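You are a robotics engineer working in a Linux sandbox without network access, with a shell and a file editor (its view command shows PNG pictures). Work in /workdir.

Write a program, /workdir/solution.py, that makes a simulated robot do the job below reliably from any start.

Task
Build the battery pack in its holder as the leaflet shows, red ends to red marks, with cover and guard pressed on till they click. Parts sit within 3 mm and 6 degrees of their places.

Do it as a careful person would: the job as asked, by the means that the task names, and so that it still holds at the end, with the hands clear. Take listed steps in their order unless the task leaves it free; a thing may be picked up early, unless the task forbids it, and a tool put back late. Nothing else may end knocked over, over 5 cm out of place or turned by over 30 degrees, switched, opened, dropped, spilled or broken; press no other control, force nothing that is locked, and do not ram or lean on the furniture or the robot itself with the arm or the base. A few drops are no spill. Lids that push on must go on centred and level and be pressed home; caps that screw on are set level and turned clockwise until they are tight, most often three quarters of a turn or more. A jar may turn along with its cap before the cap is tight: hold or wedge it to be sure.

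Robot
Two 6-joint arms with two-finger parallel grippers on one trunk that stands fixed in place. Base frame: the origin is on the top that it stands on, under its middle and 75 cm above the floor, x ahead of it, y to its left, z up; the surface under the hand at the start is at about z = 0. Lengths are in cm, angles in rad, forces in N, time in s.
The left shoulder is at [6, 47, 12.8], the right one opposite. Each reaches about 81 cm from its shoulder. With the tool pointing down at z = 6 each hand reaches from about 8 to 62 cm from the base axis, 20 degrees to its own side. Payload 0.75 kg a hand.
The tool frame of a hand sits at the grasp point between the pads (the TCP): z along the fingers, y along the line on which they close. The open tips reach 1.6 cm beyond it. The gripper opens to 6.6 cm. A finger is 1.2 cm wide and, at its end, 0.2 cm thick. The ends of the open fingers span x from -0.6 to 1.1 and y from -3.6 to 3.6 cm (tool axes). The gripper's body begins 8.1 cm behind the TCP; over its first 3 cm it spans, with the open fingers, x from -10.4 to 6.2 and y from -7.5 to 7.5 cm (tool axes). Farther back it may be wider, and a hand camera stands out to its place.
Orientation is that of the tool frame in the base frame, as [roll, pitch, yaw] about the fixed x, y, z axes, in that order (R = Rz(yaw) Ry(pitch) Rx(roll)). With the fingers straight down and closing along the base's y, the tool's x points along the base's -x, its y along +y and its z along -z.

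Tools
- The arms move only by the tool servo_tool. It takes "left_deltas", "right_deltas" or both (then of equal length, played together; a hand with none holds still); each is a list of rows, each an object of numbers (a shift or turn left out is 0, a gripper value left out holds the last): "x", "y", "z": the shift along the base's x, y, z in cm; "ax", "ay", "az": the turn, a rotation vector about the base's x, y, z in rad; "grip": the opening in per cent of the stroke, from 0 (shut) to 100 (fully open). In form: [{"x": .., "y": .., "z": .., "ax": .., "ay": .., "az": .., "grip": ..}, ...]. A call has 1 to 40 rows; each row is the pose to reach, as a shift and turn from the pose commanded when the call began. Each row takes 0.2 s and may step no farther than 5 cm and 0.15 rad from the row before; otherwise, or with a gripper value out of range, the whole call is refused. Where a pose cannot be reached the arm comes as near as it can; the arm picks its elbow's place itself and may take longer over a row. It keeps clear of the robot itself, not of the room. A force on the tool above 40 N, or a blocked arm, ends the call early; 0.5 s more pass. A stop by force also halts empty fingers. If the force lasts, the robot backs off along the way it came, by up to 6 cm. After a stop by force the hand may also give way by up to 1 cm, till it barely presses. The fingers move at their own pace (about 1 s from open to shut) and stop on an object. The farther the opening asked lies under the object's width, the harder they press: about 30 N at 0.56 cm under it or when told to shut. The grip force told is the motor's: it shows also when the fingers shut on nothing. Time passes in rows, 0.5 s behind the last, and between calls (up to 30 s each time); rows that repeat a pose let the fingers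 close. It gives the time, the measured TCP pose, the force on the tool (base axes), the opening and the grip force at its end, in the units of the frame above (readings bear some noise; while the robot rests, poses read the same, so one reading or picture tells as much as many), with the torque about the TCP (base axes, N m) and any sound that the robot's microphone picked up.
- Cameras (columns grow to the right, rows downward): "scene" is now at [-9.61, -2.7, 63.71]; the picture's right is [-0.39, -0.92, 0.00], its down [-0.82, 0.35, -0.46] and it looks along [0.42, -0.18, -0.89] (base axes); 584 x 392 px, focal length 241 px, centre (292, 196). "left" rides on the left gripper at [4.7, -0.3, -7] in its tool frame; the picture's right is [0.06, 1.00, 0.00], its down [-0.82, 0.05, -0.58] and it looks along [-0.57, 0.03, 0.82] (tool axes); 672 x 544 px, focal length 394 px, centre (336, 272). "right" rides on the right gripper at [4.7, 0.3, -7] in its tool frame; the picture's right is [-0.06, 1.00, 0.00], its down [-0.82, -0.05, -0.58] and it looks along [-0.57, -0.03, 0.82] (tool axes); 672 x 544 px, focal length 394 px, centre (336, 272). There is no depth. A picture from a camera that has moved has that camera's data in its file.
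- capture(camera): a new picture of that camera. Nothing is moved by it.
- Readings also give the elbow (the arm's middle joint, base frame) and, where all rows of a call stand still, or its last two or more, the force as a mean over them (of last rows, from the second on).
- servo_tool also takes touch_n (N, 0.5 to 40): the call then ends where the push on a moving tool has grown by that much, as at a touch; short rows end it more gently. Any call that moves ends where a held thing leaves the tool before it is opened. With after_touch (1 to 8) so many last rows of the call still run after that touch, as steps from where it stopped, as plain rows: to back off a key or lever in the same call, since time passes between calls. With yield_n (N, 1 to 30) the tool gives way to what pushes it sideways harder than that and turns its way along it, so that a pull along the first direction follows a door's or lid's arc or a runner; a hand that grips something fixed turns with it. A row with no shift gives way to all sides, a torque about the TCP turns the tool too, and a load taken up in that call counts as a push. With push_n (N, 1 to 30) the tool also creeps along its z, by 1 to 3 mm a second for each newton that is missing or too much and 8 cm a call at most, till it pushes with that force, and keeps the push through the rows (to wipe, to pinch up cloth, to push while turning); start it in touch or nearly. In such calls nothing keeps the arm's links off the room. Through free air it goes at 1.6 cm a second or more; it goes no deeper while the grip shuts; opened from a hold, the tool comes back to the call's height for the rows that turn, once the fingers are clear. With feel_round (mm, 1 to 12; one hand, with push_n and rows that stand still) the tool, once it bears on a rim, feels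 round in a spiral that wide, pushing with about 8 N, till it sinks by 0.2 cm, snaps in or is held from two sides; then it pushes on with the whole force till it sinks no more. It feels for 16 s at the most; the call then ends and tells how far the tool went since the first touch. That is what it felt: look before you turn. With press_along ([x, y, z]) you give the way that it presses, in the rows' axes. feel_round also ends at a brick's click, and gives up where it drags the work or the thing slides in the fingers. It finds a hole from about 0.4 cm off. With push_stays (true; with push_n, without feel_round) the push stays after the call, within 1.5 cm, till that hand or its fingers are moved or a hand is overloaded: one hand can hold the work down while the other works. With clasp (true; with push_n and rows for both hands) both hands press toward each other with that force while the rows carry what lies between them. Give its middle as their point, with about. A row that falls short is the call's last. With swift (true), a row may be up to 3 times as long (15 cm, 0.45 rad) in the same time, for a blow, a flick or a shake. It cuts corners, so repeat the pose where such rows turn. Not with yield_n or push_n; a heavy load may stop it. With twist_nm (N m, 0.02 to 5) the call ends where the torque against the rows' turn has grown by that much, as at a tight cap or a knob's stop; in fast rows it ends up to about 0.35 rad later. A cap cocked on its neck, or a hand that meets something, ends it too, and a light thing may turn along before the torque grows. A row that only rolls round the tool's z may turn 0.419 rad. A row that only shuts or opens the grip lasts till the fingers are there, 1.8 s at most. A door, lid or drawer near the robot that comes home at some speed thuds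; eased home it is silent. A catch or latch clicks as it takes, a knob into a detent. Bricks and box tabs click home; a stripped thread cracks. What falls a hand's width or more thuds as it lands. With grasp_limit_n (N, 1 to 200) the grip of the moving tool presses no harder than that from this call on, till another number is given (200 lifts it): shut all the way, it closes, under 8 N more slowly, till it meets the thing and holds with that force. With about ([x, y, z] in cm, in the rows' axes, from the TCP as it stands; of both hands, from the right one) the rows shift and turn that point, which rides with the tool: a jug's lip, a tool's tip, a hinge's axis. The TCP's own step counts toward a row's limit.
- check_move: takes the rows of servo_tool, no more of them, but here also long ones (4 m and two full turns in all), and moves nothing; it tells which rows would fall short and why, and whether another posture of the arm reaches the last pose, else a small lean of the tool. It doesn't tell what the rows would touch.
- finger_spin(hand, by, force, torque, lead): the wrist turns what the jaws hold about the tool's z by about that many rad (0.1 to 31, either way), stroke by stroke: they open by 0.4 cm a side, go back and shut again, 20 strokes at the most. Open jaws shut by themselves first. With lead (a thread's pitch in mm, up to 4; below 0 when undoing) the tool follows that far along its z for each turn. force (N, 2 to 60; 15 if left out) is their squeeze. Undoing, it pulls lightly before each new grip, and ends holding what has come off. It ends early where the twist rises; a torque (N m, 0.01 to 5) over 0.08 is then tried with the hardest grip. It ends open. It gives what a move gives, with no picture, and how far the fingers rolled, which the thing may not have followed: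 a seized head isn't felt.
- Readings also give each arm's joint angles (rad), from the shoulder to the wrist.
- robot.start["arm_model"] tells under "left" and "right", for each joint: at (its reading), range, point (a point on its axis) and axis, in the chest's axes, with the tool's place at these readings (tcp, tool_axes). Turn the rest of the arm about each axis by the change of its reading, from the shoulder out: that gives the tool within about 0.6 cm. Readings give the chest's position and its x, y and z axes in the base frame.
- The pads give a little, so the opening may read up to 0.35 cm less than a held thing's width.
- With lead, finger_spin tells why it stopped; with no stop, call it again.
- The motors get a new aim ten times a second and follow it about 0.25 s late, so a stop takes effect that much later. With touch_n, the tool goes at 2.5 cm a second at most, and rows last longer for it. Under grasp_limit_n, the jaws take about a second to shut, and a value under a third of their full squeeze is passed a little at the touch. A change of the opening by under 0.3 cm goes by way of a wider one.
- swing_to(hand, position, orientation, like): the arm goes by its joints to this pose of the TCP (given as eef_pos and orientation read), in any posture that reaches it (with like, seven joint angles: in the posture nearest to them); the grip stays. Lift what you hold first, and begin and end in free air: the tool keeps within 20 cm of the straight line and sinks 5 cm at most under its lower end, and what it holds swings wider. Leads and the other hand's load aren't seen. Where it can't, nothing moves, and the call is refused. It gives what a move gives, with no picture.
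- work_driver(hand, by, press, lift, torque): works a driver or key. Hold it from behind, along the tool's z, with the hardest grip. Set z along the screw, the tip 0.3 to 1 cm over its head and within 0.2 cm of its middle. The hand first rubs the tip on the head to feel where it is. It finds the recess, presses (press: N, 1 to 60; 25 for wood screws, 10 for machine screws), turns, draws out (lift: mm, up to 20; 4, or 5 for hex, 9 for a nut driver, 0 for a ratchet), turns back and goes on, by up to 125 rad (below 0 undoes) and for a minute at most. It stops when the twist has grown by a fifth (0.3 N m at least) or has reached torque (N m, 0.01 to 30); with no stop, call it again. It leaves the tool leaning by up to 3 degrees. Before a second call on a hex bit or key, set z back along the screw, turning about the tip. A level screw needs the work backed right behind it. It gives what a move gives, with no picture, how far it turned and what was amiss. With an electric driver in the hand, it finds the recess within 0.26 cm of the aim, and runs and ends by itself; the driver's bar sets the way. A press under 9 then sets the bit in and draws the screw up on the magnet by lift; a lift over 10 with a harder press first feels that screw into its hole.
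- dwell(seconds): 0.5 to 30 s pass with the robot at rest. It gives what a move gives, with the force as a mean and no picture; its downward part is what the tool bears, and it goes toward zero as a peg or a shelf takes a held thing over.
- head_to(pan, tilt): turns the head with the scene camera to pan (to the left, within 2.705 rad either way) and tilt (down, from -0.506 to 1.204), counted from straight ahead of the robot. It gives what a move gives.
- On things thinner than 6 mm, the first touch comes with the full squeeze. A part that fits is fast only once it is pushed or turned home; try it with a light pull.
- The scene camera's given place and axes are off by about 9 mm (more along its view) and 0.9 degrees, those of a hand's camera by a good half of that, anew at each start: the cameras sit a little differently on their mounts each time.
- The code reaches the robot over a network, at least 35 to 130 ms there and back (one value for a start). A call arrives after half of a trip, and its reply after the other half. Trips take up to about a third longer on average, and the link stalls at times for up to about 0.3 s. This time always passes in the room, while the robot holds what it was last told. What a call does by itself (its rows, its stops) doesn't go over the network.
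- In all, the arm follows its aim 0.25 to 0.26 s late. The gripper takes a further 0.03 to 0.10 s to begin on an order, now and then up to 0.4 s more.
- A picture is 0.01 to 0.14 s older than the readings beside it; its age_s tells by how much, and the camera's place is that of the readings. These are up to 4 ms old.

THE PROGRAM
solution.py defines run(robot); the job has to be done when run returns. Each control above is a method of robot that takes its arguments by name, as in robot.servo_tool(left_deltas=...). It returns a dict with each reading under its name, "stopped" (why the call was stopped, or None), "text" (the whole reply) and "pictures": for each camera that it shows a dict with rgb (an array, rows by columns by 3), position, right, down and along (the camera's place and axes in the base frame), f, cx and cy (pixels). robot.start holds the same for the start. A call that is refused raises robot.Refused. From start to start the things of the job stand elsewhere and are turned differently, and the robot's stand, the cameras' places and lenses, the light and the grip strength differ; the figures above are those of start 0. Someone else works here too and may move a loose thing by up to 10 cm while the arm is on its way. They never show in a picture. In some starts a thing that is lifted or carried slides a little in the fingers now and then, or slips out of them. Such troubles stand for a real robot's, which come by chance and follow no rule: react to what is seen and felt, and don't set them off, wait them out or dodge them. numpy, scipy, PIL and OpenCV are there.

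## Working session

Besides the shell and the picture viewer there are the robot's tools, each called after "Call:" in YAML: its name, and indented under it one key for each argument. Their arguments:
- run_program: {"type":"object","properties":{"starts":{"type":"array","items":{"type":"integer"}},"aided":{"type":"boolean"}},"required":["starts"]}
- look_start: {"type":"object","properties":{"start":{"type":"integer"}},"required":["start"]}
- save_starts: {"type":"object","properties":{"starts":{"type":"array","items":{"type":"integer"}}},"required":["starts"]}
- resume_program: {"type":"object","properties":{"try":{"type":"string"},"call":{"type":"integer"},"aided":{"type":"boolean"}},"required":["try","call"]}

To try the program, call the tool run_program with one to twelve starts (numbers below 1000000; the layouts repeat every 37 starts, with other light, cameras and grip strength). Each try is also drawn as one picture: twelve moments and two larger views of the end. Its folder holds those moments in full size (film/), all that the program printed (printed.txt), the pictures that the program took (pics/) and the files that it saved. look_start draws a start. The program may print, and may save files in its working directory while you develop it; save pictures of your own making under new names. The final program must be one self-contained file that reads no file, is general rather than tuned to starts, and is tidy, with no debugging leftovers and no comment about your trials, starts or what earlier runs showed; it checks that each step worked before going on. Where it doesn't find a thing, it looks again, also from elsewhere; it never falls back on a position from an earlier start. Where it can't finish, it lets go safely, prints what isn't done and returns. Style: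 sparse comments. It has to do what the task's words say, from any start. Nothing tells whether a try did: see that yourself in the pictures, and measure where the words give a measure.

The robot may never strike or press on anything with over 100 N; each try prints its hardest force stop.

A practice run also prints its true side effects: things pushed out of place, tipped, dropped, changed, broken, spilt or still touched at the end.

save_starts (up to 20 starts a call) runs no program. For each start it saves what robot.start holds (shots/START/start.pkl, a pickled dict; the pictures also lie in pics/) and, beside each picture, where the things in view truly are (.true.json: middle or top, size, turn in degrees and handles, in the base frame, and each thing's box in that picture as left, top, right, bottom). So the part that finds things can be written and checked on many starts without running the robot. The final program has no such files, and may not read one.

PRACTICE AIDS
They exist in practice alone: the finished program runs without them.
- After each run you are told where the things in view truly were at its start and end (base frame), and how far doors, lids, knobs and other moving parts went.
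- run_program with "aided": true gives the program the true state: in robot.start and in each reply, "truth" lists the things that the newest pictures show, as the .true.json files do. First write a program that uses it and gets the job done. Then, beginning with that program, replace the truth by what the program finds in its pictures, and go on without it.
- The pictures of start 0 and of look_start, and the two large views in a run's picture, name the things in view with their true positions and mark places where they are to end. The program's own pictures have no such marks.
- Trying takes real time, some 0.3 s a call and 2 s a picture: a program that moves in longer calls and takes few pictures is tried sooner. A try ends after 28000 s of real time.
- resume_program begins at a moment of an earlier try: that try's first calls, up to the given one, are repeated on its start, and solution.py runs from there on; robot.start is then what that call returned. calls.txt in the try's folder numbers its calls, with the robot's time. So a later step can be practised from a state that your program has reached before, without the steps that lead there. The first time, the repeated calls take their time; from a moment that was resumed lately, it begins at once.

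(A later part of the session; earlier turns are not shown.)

View /workdir/tmp/m.png

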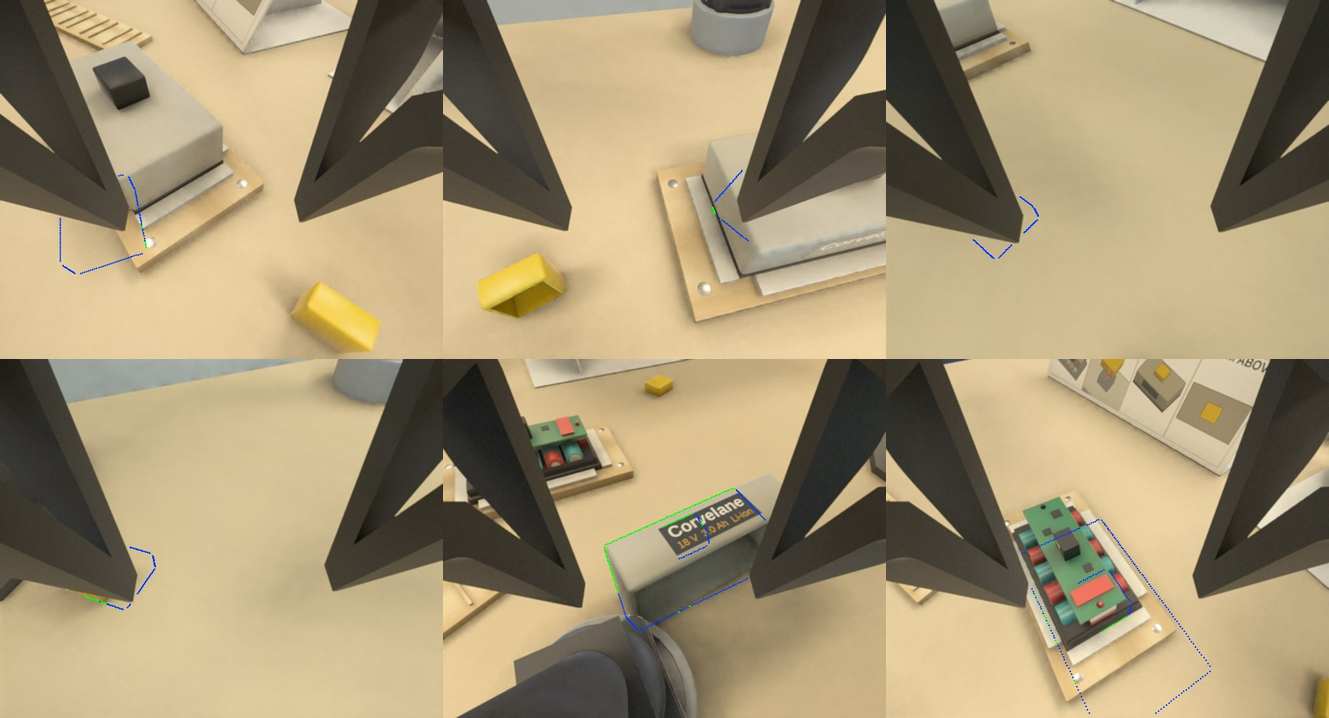

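```bash
cd /workdir; ls; wc -l src/*.py; cat dev/build.py; ls runs | tail -15
```

```text
dev
pics
runs
shots
solution.py
src
start0
tmp
   76 src/a_geom.py
   94 src/b_models.py
  250 src/c_vision.py
   57 src/d_parts.py
  347 src/e_arm.py
  619 src/f_job.py
 1443 total
import sys,glob,re
dev='final' not in sys.argv
s=''.join(open(f).read() for f in sorted(glob.glob('/workdir/src/*.py')))
if dev:
    s=re.sub(r'(?m)^(\s*)#D ',r'\1',s)+open('/workdir/dev/hooks.py').read()
    for f in sys.argv[1:]: s+='\n'+open(f).read()
else:
    s=re.sub(r'(?m)^\s*#D .*\n','',s)
compile(s,'solution.py','exec')
open('/workdir/solution.py','w').write(s)
print(len(s.split('\n')),'lines')
023_start82
023_start84
023_start86
024_start75
024_start77
024_start79
024_start81
024_start83
024_start84
024_start85
024_start87
024_start88
024_start89
024_start90
024_start91
```

```bash
cd /workdir; cat src/a_geom.py src/b_models.py
```

```text
"""Builds the battery pack: five cells, clamp, circuit board, cover and terminal guard.

Lengths are in cm. Poses are 4 x 4 matrices. Parts are found by colour and then measured by fitting
solid models to the edges in the hand cameras' pictures.
"""
import copy
import itertools
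from collections import namedtuple

import cv2
import numpy as np
from scipy.spatial.transform import Rotation

PI = np.pi


def turn(x=0.0, y=0.0, z=0.0):
    T = np.eye(4)
    T[:3, :3] = cv2.Rodrigues(np.array([x, y, z], float))[0]
    return T


def shift(x=0.0, y=0.0, z=0.0):
    T = np.eye(4)
    T[:3, 3] = x, y, z
    return T


def inv(T):
    U = np.eye(4)
    U[:3, :3] = T[:3, :3].T
    U[:3, 3] = -T[:3, :3].T @ T[:3, 3]
    return U


def to_pose(v):
    return shift(*v[:3]) @ turn(*v[3:])


def to_vector(T):
    return np.r_[T[:3, 3], Rotation.from_matrix(T[:3, :3]).as_rotvec()]


def gap(A, B):
    """Shift and rotation vector, in base axes, that lead from pose A to pose B."""
    return np.r_[B[:3, 3] - A[:3, 3], Rotation.from_matrix(B[:3, :3] @ A[:3, :3].T).as_rotvec()]


def moved(T, v):
    U = turn(*v[3:]) @ T
    U[:3, 3] = T[:3, 3] + v[:3]
    return U


def apply(T, points):
    return np.asarray(points, float) @ T[:3, :3].T + T[:3, 3]


def flat(x, y, yaw, z=0.0):
    return shift(x, y, z) @ turn(z=yaw)


def yaw_of(T):
    return np.arctan2(T[1, 0], T[0, 0])


def wrap(angle, period=2 * PI):
    return (angle + period / 2) % period - period / 2


def norm(v):
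    return np.linalg.norm(v, axis=-1)


def unit(v):
    return v / np.maximum(norm(v), 1e-9)[..., None]


# ---------------------------------------------------------------- solid models

TABLE, BLACK, WHITE, WOOD, RED, TEAL, GREEN, GREY, YELLOW, STEEL, HOLE = range(11)
PAINT = np.array([(225, 188, 125), (42, 36, 30), (228, 208, 168), (215, 168, 100), (200, 55, 40), (60, 140, 115),
                  (45, 105, 55), (200, 180, 138), (235, 175, 25), (170, 155, 130), (70, 58, 40)], float)


def span(s):
    return sorted(s) if np.ndim(s) else (-s, s)


def box(x, y, z, paint, bevel=0.0, axis=-1, edges=True):
    """A box, or with an axis the cylinder inside it. Each span is a pair of limits or a half width."""
    spans = np.array([span(s) for s in (x, y, z)], float)
    return spans[:, 0], spans[:, 1], paint, bevel, axis, edges


def disc(x, y, radius, z, paint, **more):
    return box((x - radius, x + radius), (y - radius, y + radius), z, paint, axis=2, **more)


class Model:
    def __init__(self, solids, spacing=0.197):
        self.solids = solids
        self.low, self.high, self.paint, _, self.axis, _ = (np.array(c) for c in zip(*solids))
        self.middle, self.half = (self.high.max(0) + self.low.min(0)) / 2, (self.high.max(0) - self.low.min(0)) / 2
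        self.corners = self.middle + self.half * list(itertools.product((-1, 1), repeat=3))
        rows = [r for s in solids if s[5] for r in self.edge_rows(s, spacing)]
        self.point, self.tangent, self.side_a, self.side_b, self.bevel, self.radius = (
            np.concatenate([np.broadcast_to(r[k], r[0].shape if k < 4 else len(r[0])) for r in rows]) for k in range(6))

    @staticmethod
    def edge_rows(solid, spacing):
        low, high, _, bevel, axis, _ = solid
        mid, half, e = (low + high) / 2, (high - low) / 2, np.eye(3)
        for i in range(3) if axis < 0 else [axis]:
            j, k = (i + 1) % 3, (i + 2) % 3
            count = int(2 * half[i] / spacing)
            line = mid + np.outer((np.arange(count) + 0.5) / max(count, 1) * 2 - 1, e[i] * (half[i] - bevel))
            for s in (-1, 1):
                if axis < 0:
                    for t in (-1, 1):
                        yield line + s * half[j] * e[j] + t * half[k] * e[k], e[i], s * e[j], t * e[k], bevel, 0.0
                    continue
                yield line, e[i], s * e[j], s * e[j], 0.0, s * half[j]
                if s > 0 or half[i] > 0.1:
                    a = np.linspace(0, 2 * PI, max(16, int(2 * PI * half[j] / spacing)), endpoint=False)
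                    out = np.outer(np.cos(a), e[j]) + np.outer(np.sin(a), e[k])
                    yield mid + s * half[i] * e[i] + half[j] * out, np.cross(e[i], out), out, s * e[i], bevel, 0.0

    def outline(self, eye):
        """The edge points as seen from eye: for sharp solids, and with their bevels."""
        ray = eye - self.point
        across = unit(np.cross(self.tangent, ray))
        sharp = self.point + across * self.radius[:, None]
        out = self.side_a + self.side_b
        crease = ((ray * self.side_a).sum(1) > 0) & ((ray * self.side_b).sum(1) > 0)
        bulge = np.where(crease[:, None], unit(out), across * np.sign((across * out).sum(1))[:, None])
        return sharp, sharp + (bulge - out) * self.bevel[:, None]

    def distance(self, points):
        """Distance of each point from the nearest solid, negative inside."""
        offset = np.abs(points[:, None] - (self.low + self.high) / 2)
        half, radial = (self.high - self.low) / 2, (self.axis[:, None] >= 0) & (self.axis[:, None] != np.arange(3))
        beyond = np.where(radial, (norm(offset * radial)[..., None] - half) / np.sqrt(2), offset - half)
        return (norm(np.maximum(beyond, 0)) + np.minimum(beyond.max(2), 0)).min(1)

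    def cast(self, eye, rays):
        """Depth, paint and face normal of the first hit of each ray."""
        rays = np.where(np.abs(rays) < 1e-9, 1e-9, rays)
        depth, paint, normal = np.full(len(rays), np.inf), np.zeros(len(rays), int), np.zeros((len(rays), 3))
        for low, high, colour, axis in zip(self.low, self.high, self.paint, self.axis):
            t0, t1 = (low - eye) / rays, (high - eye) / rays
            enter, leave = np.minimum(t0, t1), np.maximum(t0, t1)
            hit = np.flatnonzero((enter.max(1) < leave.min(1)) & (leave.min(1) > 0) & (enter.max(1) < depth))
            if not len(hit):
                continue
            enter, leave, d = enter[hit], leave[hit], rays[hit]
            face = np.eye(3)[enter.argmax(1)] * -np.sign(d)
            t, good = enter.max(1), np.ones(len(hit), bool)
            if axis >= 0:
                keep = np.arange(3) != axis
                o, r = (eye - (low + high) / 2) * keep, (high - low)[(axis + 1) % 3] / 2
                a, b = ((d * keep) ** 2).sum(1), d @ o
                root = b * b - a * (o @ o - r * r)
                near, far = (-b - np.sqrt(np.abs(root))) / a, (-b + np.sqrt(np.abs(root))) / a
                t = np.maximum(near, enter[:, axis])
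                good = (root > 0) & (t < np.minimum(far, leave[:, axis])) & (t < depth[hit])
                face = np.where((near > enter[:, axis])[:, None], (o + d * keep * t[:, None]) / r, face)
            hit = hit[good]
            depth[hit], paint[hit], normal[hit] = t[good], colour, face[good]
        return depth, paint, normal
```

```bash
cd /workdir; cat src/c_vision.py
```

```text
# ---------------------------------------------------------------- pictures

def ramp(v, zero, one):
    return np.clip((v - zero) / (one - zero), 0, 1)


def tone(colour):
    """Colour relative to the table's, with brightness counting a third, since shadows change it."""
    return colour - colour.mean(-1, keepdims=True) * (2 / 3)


def table_colour(pixels, known):
    """The lit table's colour among these pixels; known is its colour in an earlier picture, if any."""
    r, g, b = pixels.T
    if known is None:
        like, known = (g > 0.7 * r) & (g < 1.02 * r) & (b > 0.4 * r) & (b < 0.8 * r), PAINT[TABLE]
    else:
        like = norm(unit(pixels / known) - unit(np.ones(3))) < 0.035
    like &= (r > 80) & (r < 253)
    if like.sum() < 600:
        return known
    return np.median(pixels[like & (r >= np.percentile(r[like], 40))], axis=0)


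class View:
    """A picture with its camera pose; blind marks the pixels that show the hand's own fingers."""

    def __init__(self, picture, table=None):
        rgb = np.asarray(picture['rgb'], np.float32)
        self.f, self.centre = picture['f'], np.array([picture['cx'], picture['cy']]) - 0.5
        self.pose = shift(*picture['position'])
        axes = np.column_stack([picture[k] for k in ('right', 'down', 'along')])
        self.pose[:3, :3] = Rotation.from_matrix(axes).as_matrix()
        self.blind = self.backdrop = np.zeros(rgb.shape[:2], np.uint8)
        smooth = cv2.GaussianBlur(rgb, (0, 0), 0.7)
        self.table = table_colour(smooth[::4, ::4].reshape(-1, 3), table)
        self.relative = smooth / self.table.astype(np.float32)
        self.tones = tone(self.relative)

    def likeness(self):
        """For each paint, how much each pixel looks like it, from 0 to 1."""
        r, g, b = np.moveaxis(self.relative, 2, 0)
        light = (r + g + b) / 3
        blue, red, yellow = (b - r) / (b + r + 0.1), (r - g) / (r + g + 0.1), (g - b) / (g + b + 0.1)
        neutral = ramp(np.abs(red), 0.2, 0.1)
        greenish = ramp(red, -0.07, -0.14) * ramp(g, 0.15, 0.3)
        maps = {WHITE: neutral * ramp(blue, 0.025, 0.06) * ramp(light, 0.35, 0.5),
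                BLACK: neutral * ramp(light, 0.5, 0.35),
                RED: ramp(red, 0.12, 0.26) * ramp(yellow, 0.3, 0.2),
                TEAL: greenish * ramp(yellow, 0.01, -0.03),
                GREEN: greenish * ramp(yellow, -0.06, -0.025),
                YELLOW: ramp(yellow, 0.2, 0.35) * ramp(np.abs(red), 0.3, 0.2)}
        return {paint: np.where(self.blind, 0.5, m).astype(np.float32) for paint, m in maps.items()}

    def between_fingers(self):
        """The same view for a thing that shows in front of the fingers."""
        view = copy.copy(self)
        view.blind, view.backdrop = self.backdrop, self.blind
        return view

    def pixels(self, in_camera):
        return in_camera[..., :2] / np.maximum(in_camera[..., 2:], 1e-3) * self.f + self.centre

    def project(self, points):
        return self.pixels(apply(inv(self.pose), points))

    def sees(self, uv, margin=2):
        h, w = self.blind.shape
        u, v = np.round(np.clip(uv, -1, 9999)).astype(int).T
        inside = (u >= margin) & (u < w - margin) & (v >= margin) & (v < h - margin)
        return inside & (self.blind[np.clip(v, 0, h - 1), np.clip(u, 0, w - 1)] == 0)

    def sample(self, layer, uv):
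        uv = uv.astype(np.float32)
        return cv2.remap(layer, uv[..., 0], uv[..., 1], cv2.INTER_LINEAR, borderMode=cv2.BORDER_REPLICATE)

    def from_above(self, layer, plane, step, size, unseen):
        """The layer resampled on a square grid in the xy plane of the given frame."""
        T = inv(self.pose) @ plane
        K = np.array([[self.f, 0, self.centre[0]], [0, self.f, self.centre[1]], [0, 0, 1]])
        return cv2.warpPerspective(layer, K @ (T[:3, [0, 1, 3]] * [step, step, 1]), (size, size),
                                   flags=cv2.WARP_INVERSE_MAP | cv2.INTER_LINEAR, borderValue=unseen)

    def expect(self, scene, uv):
        """Depth, paint and tone that the scene, a list of (model, pose), gives at these pixels."""
        rays = np.column_stack([(uv - self.centre) / self.f, np.ones(len(uv))])
        finger = self.sample(self.backdrop, uv[None])[0] > 0 if len(uv) else np.zeros(0, bool)
        depth, paint, up = np.full(len(uv), np.inf), np.where(finger, BLACK, TABLE), np.ones(len(uv))
        for i, (model, pose) in enumerate(scene):
            T = inv(pose) @ self.pose
            d, p, n = model.cast(T[:3, 3], rays @ T[:3, :3].T)
            nearer = (d < depth) & ~(finger & (i > 0))
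            depth[nearer], paint[nearer], up[nearer] = d[nearer], p[nearer], n[nearer] @ pose[2, :3]
        shade = 0.62 + 0.38 * np.clip(up, 0, 1)
        return depth, paint, tone(PAINT[paint] * shade[:, None] / PAINT[TABLE])


def peak_offsets(score, rise, s):
    """Per row, the place of the best score refined on the rise, and that rise."""
    score[:, 1:-1] *= (rise[:, 1:-1] >= rise[:, 2:]) & (rise[:, 1:-1] >= rise[:, :-2])
    best, rows = score[:, 1:-1].argmax(1) + 1, np.arange(len(score))
    a, b, c = rise[rows, best - 1], rise[rows, best], rise[rows, best + 1]
    offset = s[best] + 0.25 * np.clip((c - a) / np.maximum(2 * b - a - c, 1e-6), -1, 1)
    return offset, b * (score[rows, best] > 0)


class Outline:
    """Points of a rigid thing that are matched to edges in a picture, each along its normal there."""
    view = points = normal = target = weight = None

    def misses(self, T):
        return (self.view.pixels(apply(T, self.points)) * self.normal).sum(1) - self.target

    def slopes(self, T):
        """Derivative of the misses by a small motion of the thing in its own frame."""
        p = apply(T, self.points)
        g = np.column_stack([self.normal, -(self.normal * p[:, :2]).sum(1) / p[:, 2]]) * self.view.f / p[:, 2:]
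        g = g @ T[:3, :3]
        return np.column_stack([g, np.cross(self.points, g)])


class Edges(Outline):
    """The edges of a model that should show in a view, matched within reach pixels."""

    def __init__(self, view, model, pose, others, reach):
        self.view = view
        T = inv(view.pose) @ pose
        sharp, exact = model.outline(inv(T)[:3, 3])
        p = apply(T, sharp)
        uv = view.pixels(p)
        along = view.pixels(p + 0.01 * model.tangent @ T[:3, :3].T) - uv
        normal = unit(along)[:, ::-1] * [1, -1]
        index = np.flatnonzero((p[:, 2] > 1) & (norm(along) * p[:, 2] > 0.002 * view.f)
                               & view.sees(uv + 3 * normal) & view.sees(uv - 3 * normal))
        probes = uv[index, None] + np.array([-2.5, -0.4, 0.4, 2.5])[:, None] * normal[index, None]
        depth, paint, colour = view.expect([(model, pose), *others], probes.reshape(-1, 2))
        depth, paint, sides = depth.reshape(-1, 4), paint.reshape(-1, 4), colour.reshape(-1, 4, 3)[:, 1:3]
        shown = np.abs(depth[:, 1:3].min(1) - p[index, 2]) < 0.12 + 0.5 * np.abs(model.radius[index])
        clean = (paint[:, 0] == paint[:, 1]) & (paint[:, 2] == paint[:, 3])
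        crisp = (paint[:, 1] != paint[:, 2]) | (model.bevel[index] < 0.11)
        keep = shown & clean & crisp & (norm(sides[:, 1] - sides[:, 0]) > 0.07)
        self.points, self.normal = exact[index[keep]], normal[index[keep]]
        self.target, self.weight = np.zeros(keep.sum()), np.zeros(keep.sum())
        if keep.any():
            self.match(view.pixels(apply(T, self.points)), sides[keep], reach)

    def match(self, uv, sides, reach):
        view, step = self.view, sides[:, 1] - sides[:, 0]
        s = np.arange(-reach - 3, reach + 3.1, 0.5)
        line = uv[:, None] + s[:, None] * self.normal[:, None]
        across = self.normal[:, None, ::-1] * [1, -1]
        tones = sum(view.sample(view.tones, line + k * across) for k in (-1.2, 0, 1.2)) / 3
        rise = ((tones[:, 7:-5] - tones[:, 5:-7]) * unit(step)[:, None]).sum(2)
        alike = (unit(tones[:, 10:-2] - tones[:, 2:-10]) * unit(step)[:, None]).sum(2) > 0.45
        wrong = norm(tones[:, 1:-11] - sides[:, :1]) + norm(tones[:, 11:-1] - sides[:, 1:])
        score = np.sqrt(np.maximum(rise, 0)) * np.exp(-(wrong / 0.5) ** 2 - 0.7 * (s[6:-6] / reach) ** 2) * alike
        score *= view.sees(line[:, 6:-6].reshape(-1, 2)).reshape(score.shape)
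        offset, strength = peak_offsets(score, rise, s[6:-6])
        self.target = (uv * self.normal).sum(1) + offset
        self.weight = (strength > 0.06 * norm(step)) * np.clip(strength / 0.04, 0, 1) ** 2


FINGER = np.array([(-2.168, 0.566, -4.0), (-0.113, 0.0, 1.6), (0.856, 0.0, 1.64), (0.856, 0.18, 1.64), (1.595, 1.746, -2.0)])


def finger_outlines(opening):
    return [(FINGER + [0, opening / 2, 0]) * [1, side, 1] for side in (-1, 1)]


class FingerEdges(Outline):
    """The silhouettes of the hand's own fingers; T is the tool's pose in the camera."""

    def __init__(self, view, T, opening, reach):
        self.view = view
        points, ahead = [], []
        for side, corners in zip((-1, 1), finger_outlines(opening)):
            for a, count in ((0, 30), (1, 10), (3, 30)):
                run = corners[a + 1] - corners[a]
                points.append(corners[a] + np.linspace(0.06, 0.94, count)[:, None] * run)
                ahead.append(points[-1] + 0.01 * side * run)
        self.points = np.vstack(points)
        uv = view.pixels(apply(T, self.points))
        self.normal = unit(view.pixels(apply(T, np.vstack(ahead))) - uv)[:, ::-1] * [1, -1]
        s = np.arange(-reach - 3, reach + 3.1, 0.5)
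        light = view.sample(view.relative, uv[:, None] + s[:, None] * self.normal[:, None]).mean(2)
        rise = light[:, 7:-5] - light[:, 5:-7]
        offset, strength = peak_offsets(rise * (light[:, :-12] < 0.45) * (light[:, 12:] > 0.6), rise, s[6:-6])
        self.target = (uv * self.normal).sum(1) + offset
        self.weight = 1.0 * ((strength > 0.1) & view.sees(uv, 8))


def hide_fingers(view, T, opening):
    view.blind = view.blind.copy()
    for corners in finger_outlines(opening):
        uv = view.pixels(apply(T, corners))
        inner, outer = uv[0] + 600 * unit(uv[0] - uv[1]), uv[4] + 600 * unit(uv[4] - uv[3])
        cv2.fillPoly(view.blind, [np.round(np.vstack([inner, uv, outer])).astype(np.int32)], 1)
    view.blind = cv2.dilate(view.blind, np.ones((5, 5), np.uint8))


def adjust(outlines, T, prior, stiffness, reach):
    """Moves the pose T onto the matched edges, held toward the prior; gives it and what the edges tell of it."""
    weight = np.concatenate([o.weight for o in outlines])
    for _ in range(4):
        miss = np.concatenate([o.misses(T) for o in outlines])
        slope = np.vstack([o.slopes(T) for o in outlines])
        w = weight / (1 + (miss / (0.3 * reach)) ** 2) ** 2 / max(1.0, 0.3 * reach) ** 2
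        told = (slope.T * w) @ slope
        T = T @ to_pose(-np.linalg.solve(told + stiffness, (slope.T * w) @ miss + stiffness @ to_vector(inv(prior) @ T)))
    return T, told


def spread(*sigma):
    return np.diag(1 / np.square(sigma))


Fit = namedtuple('Fit', 'pose quality hits told')


def fit(view, model, pose, stiffness, others=(), reaches=(12, 7, 4, 2.5), prior=None):
    """The pose of a model in a view; quality is the share of its expected edges that are really there."""
    prior = inv(view.pose) @ (pose if prior is None else prior)
    for reach in reaches:
        edges = Edges(view, model, pose, others, reach)
        T, told = adjust([edges], inv(view.pose) @ pose, prior, stiffness, reach)
        pose = view.pose @ T
    hits = (np.abs(edges.misses(T)) < 1.2) & (edges.weight > 0)
    return Fit(pose, hits.sum() / (len(hits) + 4), hits.sum(), told)


def spot(view, kind, centre, radius, base=0.0, step=0.3):
    """Poses round centre where the colours look like this kind of thing lying at height base, best first."""
    maps, size, found = view.likeness(), int(2 * radius / step), []
    for yaw in np.arange(0, kind.period - 0.01, PI / 24):
        corner = flat(*centre, yaw, base) @ shift(-radius, -radius)
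        score = 1.0
        for paint, wanted, x, y, z in kind.patches:
            (x0, x1), (y0, y1) = span(x), span(y)
            layer = view.from_above(maps[paint], corner @ shift((x0 + x1) / 2, (y0 + y1) / 2, z), step, size, 0.5)
            share = cv2.blur(layer, (int((x1 - x0) / step) | 1, int((y1 - y0) / step) | 1))
            score = score * (share if wanted else 1 - 0.75 * share)
        peaks = (score > kind.least) & (score == cv2.dilate(score, np.ones((7, 7), np.uint8)))
        found += [(score[j, i], corner @ shift(i * step, j * step)) for j, i in zip(*np.nonzero(peaks))]
    poses = []
    for _, pose in sorted(found, key=lambda f: -f[0])[:2000]:
        if all(np.any(np.abs(apply(inv(p), pose[:3, 3])[:2]) > 1.5 * kind.model.half[:2]) for p in poses):
            poses.append(pose)
    return poses
```

```bash
cd /workdir; cat src/d_parts.py
```

```text
# ---------------------------------------------------------------- the parts
# Each lies along its y axis with its origin under its middle; a cell's origin is on its axis.

PITCH, CELL_Z, CRADLE_Z, WALL_Z, POST_Z, PIN_Z, FLANGE_Z = 2.2, 2.95, 1.7, 2.9, 3.85, 5.3, 1.83
SLOTS = PITCH * np.arange(-2, 3)
MARK_X = 2.28

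Kind = namedtuple('Kind', 'name model period patches least widths tip offsets', defaults=((), 0.0, (0.0,)))


def case_solids(red_end=-1):
    solids = [box(5.54, 10.29, (0, 1.2), WOOD), box(3.92, 7.1, (1.2, FLANGE_Z), BLACK),
              box(3.35, 5.4, (FLANGE_Z, 2.05), BLACK, edges=False)]
    for s, paint in ((red_end, RED), (-red_end, BLACK)):
        solids += [box((s * 3.95, s * 5.14), 6.11, (1.2, 1.67), WHITE), box(3.94, (s * 7.12, s * 8.3), (1.2, 1.67), WHITE),
                   box((s * 3.31, s * 3.44), 6.6, (FLANGE_Z, WALL_Z), BLACK),
                   box(3.31, (s * 5.37, s * 6.6), (FLANGE_Z, WALL_Z), BLACK),
                   box(1.19, (s * 5.57, s * 6.48), (WALL_Z, POST_Z), paint), disc(0, s * 6.0, 0.235, (POST_Z, 5.15), paint)]
        solids += [disc(x, s * 9.31, 0.4, (1.2, 1.21), STEEL) for x in (-3.95, 3.95)]
    return solids + [box(3.31, (y - 0.13, y + 0.13), (FLANGE_Z, WALL_Z), BLACK) for y in SLOTS[1:] - PITCH / 2]


def holes(z, paint):
    return [disc(0, y, 0.285, (z - 0.05, z + 0.002), paint) for y in (-6.0, 6.0)]


def rim(paint, x, y, z):
    """Strips round a part that must not show its paint."""
    return [(paint, False, *place, z) for s in (-1, 1)
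            for place in (((s * (x + 0.5), s * (x + 1.2)), y), (x, (s * (y + 0.5), s * (y + 1.2))))]


CASE = Kind('case', Model(case_solids()), 2 * PI,
            [(BLACK, True, 3.6, (-5, 6.8), 2.3), (RED, True, 0.9, (-6.3, -5.7), 3.6), (RED, False, 0.9, (5.7, 6.3), 3.6)]
            + rim(BLACK, 4.1, 7.3, 1.6), 0.15)
CELL = Kind('cell', Model([box(0.9, (-3.25, 1.72), 0.9, TEAL, 0.03, 1), box(0.9, (1.72, 3.25), 0.9, RED, 0.03, 1)]), 2 * PI,
            [(TEAL, True, 0.6, (-3.0, -0.8), 0.3), (TEAL, True, 0.6, (-0.8, 1.4), 0.3), (RED, True, 0.5, (2.0, 3.0), 0.3)], 0.4,
            widths=(1.8,), tip=-0.4, offsets=(-2.4, 2.4, 0.0))
CLAMP = Kind('clamp', Model([box(1.2, 6.6, (0, 0.9), WHITE, 0.03)] + holes(0.9, HOLE)), PI,
             [(WHITE, True, 0.9, (0, 6.3), 0.8), (WHITE, True, 0.9, (-6.3, 0), 0.8)] + rim(WHITE, 1.3, 6.7, 0.5), 0.3,
             widths=(2.4,), tip=0.2, offsets=(0.0, -1.5, 1.5, -3.0, 3.0))
BOARD = Kind('board', Model([box(2.09, 6.6, (0, 0.17), GREEN), box(0.79, 1.09, (0.1, 2.0), BLACK, 0.05),
                             box(1.66, (-5.46, -4.06), (0.17, 0.41), RED)] + holes(0.17, TABLE)
                            + [box((x - r, x + r), (y - r, y + r), (0.17, 0.29), BLACK)
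                               for x, y, r in ((0.7, -2.61, 0.4), (-0.91, 2.8, 0.4), (0.79, 4.5, 0.5))]), 2 * PI,
             [(GREEN, True, 1.8, (-3.8, 6.3), 0.2), (RED, True, 1.3, (-5.2, -4.3), 0.4)] + rim(GREEN, 2.1, 6.6, 0.1), 0.15,
             widths=(1.58, 2.18), tip=0.55)
COVER = Kind('cover', Model([box(3.9, 7.1, (0, 3.6), GREY, 0.13), box(1.3, 1.6, (3.65, 5.6), BLACK, 0.24),
                             box(3.905, 3.49, (0.66, 3.03), HOLE, edges=False)]), PI,
             [(WHITE, True, 3.6, (2.5, 6.8), 3.8), (WHITE, True, 3.6, (-6.8, -2.5), 3.8), (BLACK, True, 1.0, 1.3, 5.5),
              (BLACK, False, 3.6, 6.8, 3.8)] + rim(WHITE, 4.0, 7.2, 3.8), 0.04,
             widths=(2.58, 3.16), tip=4.15)
GUARD = Kind('guard', Model([box(1.65, 1.95, (0, 1.6), YELLOW, 0.2)], 0.1), PI,
             [(YELLOW, True, 1.4, 1.7, 1.5)] + rim(YELLOW, 1.6, 1.9, 1.0), 0.2,
             widths=(3.3, 3.9), tip=0.3, offsets=(0.0, -1.0, 1.0))
```

```bash
cd /workdir; cat src/e_arm.py
```

```text
# ---------------------------------------------------------------- arms

DOWN = turn(y=PI)
# The left arm's joint ranges, with the first narrowed to the table in front.
JOINT_RANGES = np.array([(-2.4, 1.0), (-1.815, 1.221), (0.6, 3.106), (-3.054, 3.054), (0.25, 2.199), (-3.054, 3.054)])
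LEAST_REVERSAL = np.array([0.002, 0.003, 0.003, 0.0015, 0.0015, 0.003])
FRICTION = 2.8
OPEN, TIP, WRIST, PLUMB = 6.6, np.array([0.37, 0.0, 1.6]), np.array([0.0, 0.0, -19.97]), np.array([0.0, 0.0, -1.0])
# Expected errors of the joints' zeros, the arm's foot, the fingers' place on the wrist and the case's x, y and yaw.
ERROR_SIGMA = np.r_[0.015, 0.015, 0.015, 0.05, 0.03, 0.03, [0.3] * 3, [0.009] * 3, [0.08] * 3, [0.004] * 3, 3.0, 3.0, 0.1]


class Trouble(Exception):
    pass


class Dropped(Exception):
    pass


def joints_to_pose(q):
    return (turn(z=q[0]) @ turn(y=q[1]) @ shift(6, 0, 30) @ turn(y=q[2]) @ shift(z=30)
            @ turn(z=q[3]) @ turn(y=q[4]) @ turn(z=q[5]) @ shift(*-WRIST))


def pose_to_joints(T):
    """Joint angles for a tool pose in the shoulder's frame; out of reach, the elbow comes out straight."""
    wrist, upper, offset = apply(T, WRIST), np.hypot(6, 30), np.arctan2(6, 30)
    d, waist, slope = norm(wrist), np.arctan2(wrist[1], wrist[0]), np.arctan2(norm(wrist[:2]), wrist[2])
    first = slope - np.arccos(np.clip((upper ** 2 + d * d - 900) / (2 * upper * d), -1, 1))
    second = slope + np.arccos(np.clip((900 + d * d - upper ** 2) / (60 * d), -1, 1))
    M = inv(turn(z=waist) @ turn(y=second)) @ T
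    return np.array([waist, first - offset, second - first + offset,
                     np.arctan2(M[1, 2], M[0, 2]), np.arccos(np.clip(M[2, 2], -1, 1)), np.arctan2(M[2, 1], -M[2, 0])])


def between(A, B, share):
    return moved(A, gap(A, B) * share)


def raised(T, height):
    return shift(z=height) @ T


def pivoted(angle):
    """A turn about the line between the fingertips."""
    return shift(*TIP) @ turn(y=angle) @ shift(*-TIP)


def line(A, B, step=2.5):
    v = gap(A, B)
    count = int(max(norm(v[:3]) / step, norm(v[3:]) / 0.11)) + 1
    return [between(A, B, (i + 1) / count) for i in range(count)]


def rows_to(start, targets, most_turn, opening=None):
    """Rows for up to 40 of the targets, as far as they stay within most_turn of start."""
    grip = {} if opening is None else {'grip': float(np.clip(opening / OPEN * 100, 0, 100))}
    rows, last = [], np.zeros(3)
    for T in targets[:40]:
        v = gap(start, T)
        last = min((v[3:], v[3:] - 2 * PI * unit(v[3:])), key=lambda w: norm(w - last))
        if norm(last) > most_turn:
            break
        rows.append(dict(zip(('x', 'y', 'z', 'ax', 'ay', 'az'), map(float, np.r_[v[:3], last])), **grip))
    return rows


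def hand_points(opening):
    """Points on the outside of the fingers, the gripper's body and its camera, in the tool frame."""
    h = np.array([0, 0.8, 1.6, 2.6, 4, 6, 8])
    fingers = [np.column_stack([x, side * np.minimum(opening / 2 + 0.2 + 0.44 * h, 7.5), 1.6 - h])
               for x in (-0.12 - 0.37 * h, 0.37 - 0.08 * h, 0.86 + 0.2 * h) for side in (-1, 1)]
    body = [(x, side * y, z) for side in (-1, 1)
            for x, y, z in ((-10.4, 3, -8.1), (-5, 7.5, -8.1), (3, 7.5, -8.1), (7.5, 2.2, -6.5), (3.5, 2.2, -6))]
    return np.vstack(fingers + [body])


class Link:
    """The robot with its latest readings, and a count of the clicks heard."""

    def __init__(self, robot):
        self.robot, self.reply, self.clicks = robot, robot.start, 0

    def listen(self, reply):
        self.clicks += any(sound in reply['text'] for sound in ('snap', 'click'))
        return reply

    def servo(self, **arguments):
        self.reply = self.listen(self.robot.servo_tool(**arguments))
        #D dev_servo(self, arguments)
        #D if self.reply['stopped'] or any(w in self.reply['text'].lower() for w in ('sound','click','thud','hear')): log('REPLY', self.reply['stopped'], [l for l in self.reply['text'].split('\n') if any(w in l.lower() for w in ('sound','click','thud','hear'))])
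        return self.reply['stopped']

    def picture(self, camera):
        return self.listen(self.robot.capture(camera=camera))['pictures'][camera]


class Arm:
    """One arm. Poses are true ones: the readings corrected by what its camera has shown of the case."""

    def __init__(self, link, name):
        self.link, self.name, self.side = link, name, 1 if name == 'left' else -1
        self.shoulder = shift(6, 47 * self.side, 12.8)
        self.low, self.high = np.sort(JOINT_RANGES.T * [self.side, 1, 1, 1, 1, 1], axis=0)
        self.home = self.shoulder @ shift(19, 0, 2) @ DOWN
        self.errors, self.sightings, self.case_guess = np.zeros(len(ERROR_SIGMA)), [], np.eye(4)
        self.slack, self.load = np.zeros(6), None
        view = View(link.reply['pictures'][name])
        self.table, self.finger_views = None, []
        self.mount = self.told_mount = inv(self.reading()) @ view.pose
        self.fit_fingers(view)

    def reading(self):
        T = shift(*self.link.reply[self.name + '_eef_pos'])
        T[:3, :3] = Rotation.from_euler('xyz', self.link.reply[self.name + '_orientation']).as_matrix()
        return T

    def opening(self):
        return self.link.reply[self.name + '_gripper_width']

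    def force(self):
        return np.array(self.link.reply[self.name + '_wrist_force'])

    def joints(self):
        return pose_to_joints(inv(self.shoulder) @ self.reading())

    def true_pose(self, q, e):
        return self.shoulder @ to_pose(e[6:12]) @ joints_to_pose(q + e[:6]) @ to_pose(e[12:18])

    def tool(self):
        return self.true_pose(self.joints(), self.errors)

    def case(self, e=None):
        return self.case_guess @ flat(*(self.errors if e is None else e)[18:])

    def aim(self, T):
        """The joint readings at which the tool is at T."""
        e = self.errors
        return pose_to_joints(inv(self.shoulder @ to_pose(e[6:12])) @ T @ inv(to_pose(e[12:18]))) - e[:6]

    def fit_fingers(self, view):
        """Finds where the camera really sits on the hand from the fingers' outlines."""
        self.finger_views.append((view, self.opening()))
        prior, fits = inv(self.told_mount), []
        for T in [inv(self.mount)] + [shift(z=z) @ prior for z in (-0.8, 0.8)]:
            for reach in (45, 30, 18, 9, 4, 2.5):
                edges = [FingerEdges(v, T, opening, reach) for v, opening in self.finger_views]
                T, _ = adjust(edges, T, prior, spread(0.5, 0.5, 0.5, 0.004, 0.004, 0.004), reach)
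            fits.append((sum((e.weight * (np.abs(e.misses(T)) < 0.7)).sum() for e in edges), T))
        self.mount = inv(max(fits, key=lambda f: f[0])[1])
        #D log(self.name, 'fingers', [int(f[0]) for f in fits], 'of', 140 * len(edges), to_vector(prior @ self.mount) * DEG)

    def look(self):
        view = View(self.link.picture(self.name), self.table)
        if self.table is None:
            self.table = view.table
        if self.load is None and len(self.finger_views) < 5:
            self.fit_fingers(copy.deepcopy(view))
        view.pose = self.tool() @ self.mount
        hide_fingers(view, inv(self.mount), self.opening())
        #D dev_view(self, view)
        return view

    def calibrate(self, view, found):
        """Takes in a sighting of the case and moves the view to where the camera then is."""
        scatter = np.linalg.inv(0.3 * found.told + 1e-3 * np.eye(6)) + np.linalg.inv(spread(*[0.05] * 3, *[0.003] * 3))
        self.sightings.append((self.joints(), inv(found.pose) @ view.pose, np.linalg.cholesky(np.linalg.inv(scatter)).T))
        recent = self.sightings[:4] + self.sightings[4:][-8:]

        def misses(e):
            return np.concatenate([e / ERROR_SIGMA] + [
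                trust @ to_vector(seen @ inv(self.true_pose(q, e) @ self.mount) @ self.case(e)) for q, seen, trust in recent])

        for _ in range(3 if len(recent) < 5 else 1):
            miss = misses(self.errors)
            slope = np.column_stack([misses(self.errors + 1e-6 * d) - miss for d in np.eye(len(ERROR_SIGMA))]) * 1e6
            self.errors = self.errors - np.linalg.lstsq(slope, miss, rcond=None)[0]
        view.pose = self.tool() @ self.mount
        #D log('  calib', self.name, 'chi', round(norm(misses(self.errors)), 1), 'local', to_vector(inv(self.case()) @ view.pose @ inv(self.sightings[-1][1])) * DEG, *(['dq', self.errors[:6] * 57.3, 'case', self.case()[:2, 3]] if len(recent) < 5 else []))
        return view.pose @ inv(self.sightings[-1][1])

    def strain(self, T):
        """How awkward the pose is for this arm: infinite if out of reach, large close to its own foot or the trunk."""
        q = self.aim(T)
        if np.any(q < self.low + 0.05) or np.any(q > self.high - 0.07):
            return np.inf
        room = norm(apply(inv(self.shoulder) @ T, [0, 0, -5])[:2]) - 2 * min(1.0, abs(np.sin(q[5])) / 0.7)
        trunk = norm(apply(T, [(-9, 0, -9), (6, 0, -7), (0, 6, -8), (0, -6, -8)])[:, :2]).min()
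        return (3 * max(0, 1.0 - q[2]) + 10 * max(0, 0.82 - q[2]) + 3 * max(0, abs(q[5]) - 2.75)
                + 0.3 * max(0, 16.5 - room) + 2 * max(0, 14.6 - room) + 0.4 * max(0, 7 - trunk))

    def can(self, path):
        """Whether the robot finds the path in reach and clear of itself."""
        picks = np.unique(np.linspace(0, len(path) - 1, 40).round().astype(int))
        rows = rows_to(self.reading(), [self.shoulder @ joints_to_pose(self.aim(path[i])) for i in picks], 5.2)
        try:
            text = self.link.robot.check_move(**{self.name + '_deltas': rows})['text']
        except self.link.robot.Refused:
            #D log('CHECK refused')
            return False
        #D if 'fall short' in text: log('CHECK', len(rows), text[:60], '...', text[text.find('('):][:150])
        return 'fall short' not in text

    def leaning(self, T, way=PLUMB):
        """T, leant slightly about the fingertips so that the wrist need only move along way: the big joints stick."""
        tips, wrist = apply(T, [TIP, WRIST])
        aside = apply(self.tool(), WRIST) - wrist
        aside -= (aside @ way) * way
        if norm(aside) > 0.35:
            return T
        return shift(*tips) @ turn(*np.cross(wrist - tips, aside) / norm(wrist - tips) ** 2) @ shift(*-tips) @ T

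    def servo(self, rows):
        """Plays the rows; gives whether they ran to their end."""
        stopped = self.link.servo(**{self.name + '_deltas': rows})
        if stopped:
            self.slack = np.zeros(6)
        if self.load is not None and self.opening() < self.load.width - 0.6:
            raise Dropped
        return not stopped

    def move(self, path, opening=None, least=LEAST_REVERSAL):
        """Follows the path from where the tool is, taking up each joint's friction whenever it reverses."""
        start, turned, slack, targets = self.reading(), self.joints(), self.slack, []
        play = np.array([3, 8 + 0.19 * norm(start[:2, 3] - self.shoulder[:2, 3]), 4.5, 2, 2.5, 2.5]) / 1000
        for T in path:
            q = self.aim(T)
            turns = np.abs(q - turned) > least
            slack = np.where(turns, np.sign(q - turned), slack)
            turned = np.where(turns | ((q - turned) * slack >= 0), q, turned)
            targets += line(targets[-1] if targets else start, self.shoulder @ joints_to_pose(turned + play * (slack - self.slack)), 4.8)
        self.slack = slack
        targets.append(targets[-1])
        while targets:
            rows = rows_to(start, targets, 2.9, opening)
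            if not self.servo(rows):
                return False
            start, targets = targets[len(rows) - 1], targets[len(rows):]
        return True

    def grip(self, opening):
        self.servo(rows_to(DOWN, [DOWN] * 4, 1, opening))

    def unbend(self):
        """Lifts the hand by the shoulder and turns the joints back from their limits."""
        q = self.joints()
        run = np.clip(q - [0, 0.2, 0, 0, 0, 0], self.low + 0.25, self.high - 0.25) - q
        self.move([self.true_pose(q + share * run, self.errors) for share in np.linspace(0.2, 1, 5)])

    def settle(self, T, within, tries, way=PLUMB):
        """Corrects the tool toward T; along way it may stay a little off."""
        for _ in range(tries):
            along = gap(T, self.tool())[:3] @ way
            goal = self.leaning(shift(*way * along * (abs(along) < 0.25)) @ T, way)
            v = gap(self.tool(), goal)
            if norm(v[:3]) < within and norm(v[3:]) < 0.006 + 0.05 * within:
                break
            self.move(line(self.tool(), goal))
        #D if within < 0.2: log('  settle', _, gap(self.tool(), T) * DEG)

    def creep(self, goal, limit, step, way=PLUMB, steer=True):
        """Goes to goal along way in short steps till a force resists or something clicks; gives the distance left."""
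        clicks = self.link.clicks
        for _ in range(int(norm(gap(self.tool(), goal)[:3]) / step + limit / 2) + 4):
            here = self.tool()
            left = gap(here, goal)[:3] @ way
            if left < 0.05 or self.link.clicks > clicks:
                break
            ahead = self.leaning(shift(*-way * max(0, left - step)) @ goal, way) if steer else shift(*way * min(left, step)) @ here
            if not self.move([ahead], least=LEAST_REVERSAL * (1 if steer else 0.2)):
                break
            stalled = gap(here, self.tool())[:3] @ way < 0.6 * min(left, step)
            #D log('  creep', gap(self.tool(), goal) * DEG, 'F', self.force(), 'w', self.opening())
            if -self.force() @ way - FRICTION > limit + 4 * (not stalled):
                break
        return gap(self.tool(), goal)[:3] @ way

    def thread(self, goal):
        """Goes down to goal till something resists, taking each step only once the fingertips are well in line."""
        for attempt in range(16):
            off = apply(goal, TIP) - apply(self.tool(), TIP)
            #D log('  thread', off, 'F', self.force())
            if off[2] > -0.05 or attempt and self.force()[2] > FRICTION + 3.5:
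                break
            if norm(off[:2]) > 0.06 + 0.004 * attempt:
                self.move([self.leaning(raised(goal, -off[2] - 0.02))])
            else:
                self.move([raised(self.tool(), -0.2)], least=0.2 * LEAST_REVERSAL)

    def sweep(self, A, B):
        """A straight path on which the tool turns the way that its wrist can."""
        ends = []
        for T in (A, B):
            q, axis = self.aim(T), np.cross(PLUMB, T[:3, 2])
            tilt = unit(axis) * np.arccos(np.clip(-T[2, 2], -1, 1))
            yaw = yaw_of(turn(*-tilt) @ T @ DOWN)
            ends.append(np.r_[T[:3, 3], tilt[:2], q[0] - q[5] + wrap(yaw - q[0] + q[5])])
        run = ends[1] - ends[0]
        count = int(max(norm(run[:3]) / 2.5, norm(run[3:]) / 0.1)) + 1
        return [shift(*v[:3]) @ turn(*v[3:5]) @ turn(z=v[5]) @ DOWN
                for v in ends[0] + np.outer(np.arange(1, count + 1) / count, run)]

    def facing(self, point, spin, back, aside, far):
        """The tool pointing at a point from far away, leant back toward the shoulder and aside, and spun about itself."""
        waist = np.arctan2(*(point[:2] - self.shoulder[:2, 3])[::-1])
        return shift(*point) @ turn(z=waist) @ turn(aside, -back) @ turn(z=spin) @ DOWN @ shift(z=-far)

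    def bulk(self, T, swing=0.0):
        """Points on the hand and its load, which may swing this far between the pads."""
        points = [apply(T, hand_points(OPEN if self.load is None else self.opening()))]
        if self.load is not None:
            points += [apply(T @ pivoted(a) @ self.load.held, self.load.kind.model.corners) for a in (-swing, swing)]
        return np.vstack(points)

    def above(self, T, rise):
        """T raised by as much as rise asks for it, and drawn in or out as far as the reach demands."""
        high = raised(T, max(0.0, rise(self, T)))
        out = unit((T[:3, 3] - self.shoulder[:3, 3]) * [1, 1, 0])
        return min((shift(*(out * d)) @ high for d in (0, -1, -2, -3, -4.5, 1.5, 3)),
                   key=lambda U: self.strain(U) + 0.7 * norm(U[:3, 3] - high[:3, 3]))

    def crossings(self, A, B):
        """Paths from A to B: the straight one, one by the joints and some by way of open places."""
        straight, a, b = self.sweep(A, B), self.aim(A), self.aim(B)
        yield straight
        yield [self.true_pose(q, self.errors) for q in np.linspace(a, b, int(np.abs(b - a).max() / 0.08) + 2)[1:]]
        for (x, y), share in itertools.product(((22, 20), (18, 32), (26, 8)), (0.5, 0.0, 1.0)):
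            via = straight[int(share * (len(straight) - 1))].copy()
            q = self.aim(via)
            via[:2, 3] = x, y * self.side
            via = moved(via, np.r_[0, 0, 0, 0, 0, self.aim(via)[0] - q[0]])
            yield self.sweep(A, via) + self.sweep(via, B)

    def routes(self, goal, rise):
        """Paths up from where the tool is, across as high as rise asks, and down to goal."""
        start = self.tool()
        A, B = self.above(start, rise), self.above(goal, rise)
        for crossing in self.crossings(A, B):
            path, steps = [A] + crossing, np.arange(len(crossing) + 1)
            heights = np.maximum([T[2, 3] + rise(self, T) for T in path], min(A[2, 3], B[2, 3]))
            heights[[0, -1]] = np.maximum(heights[[0, -1]], (A[2, 3], B[2, 3]))
            heights = (heights - 0.7 * np.abs(steps[:, None] - steps)).max(1)
            path = [raised(T, z - T[2, 3]) for T, z in zip(path, heights)]
            yield line(start, path[0]) + path[1:] + line(path[-1], goal)
```

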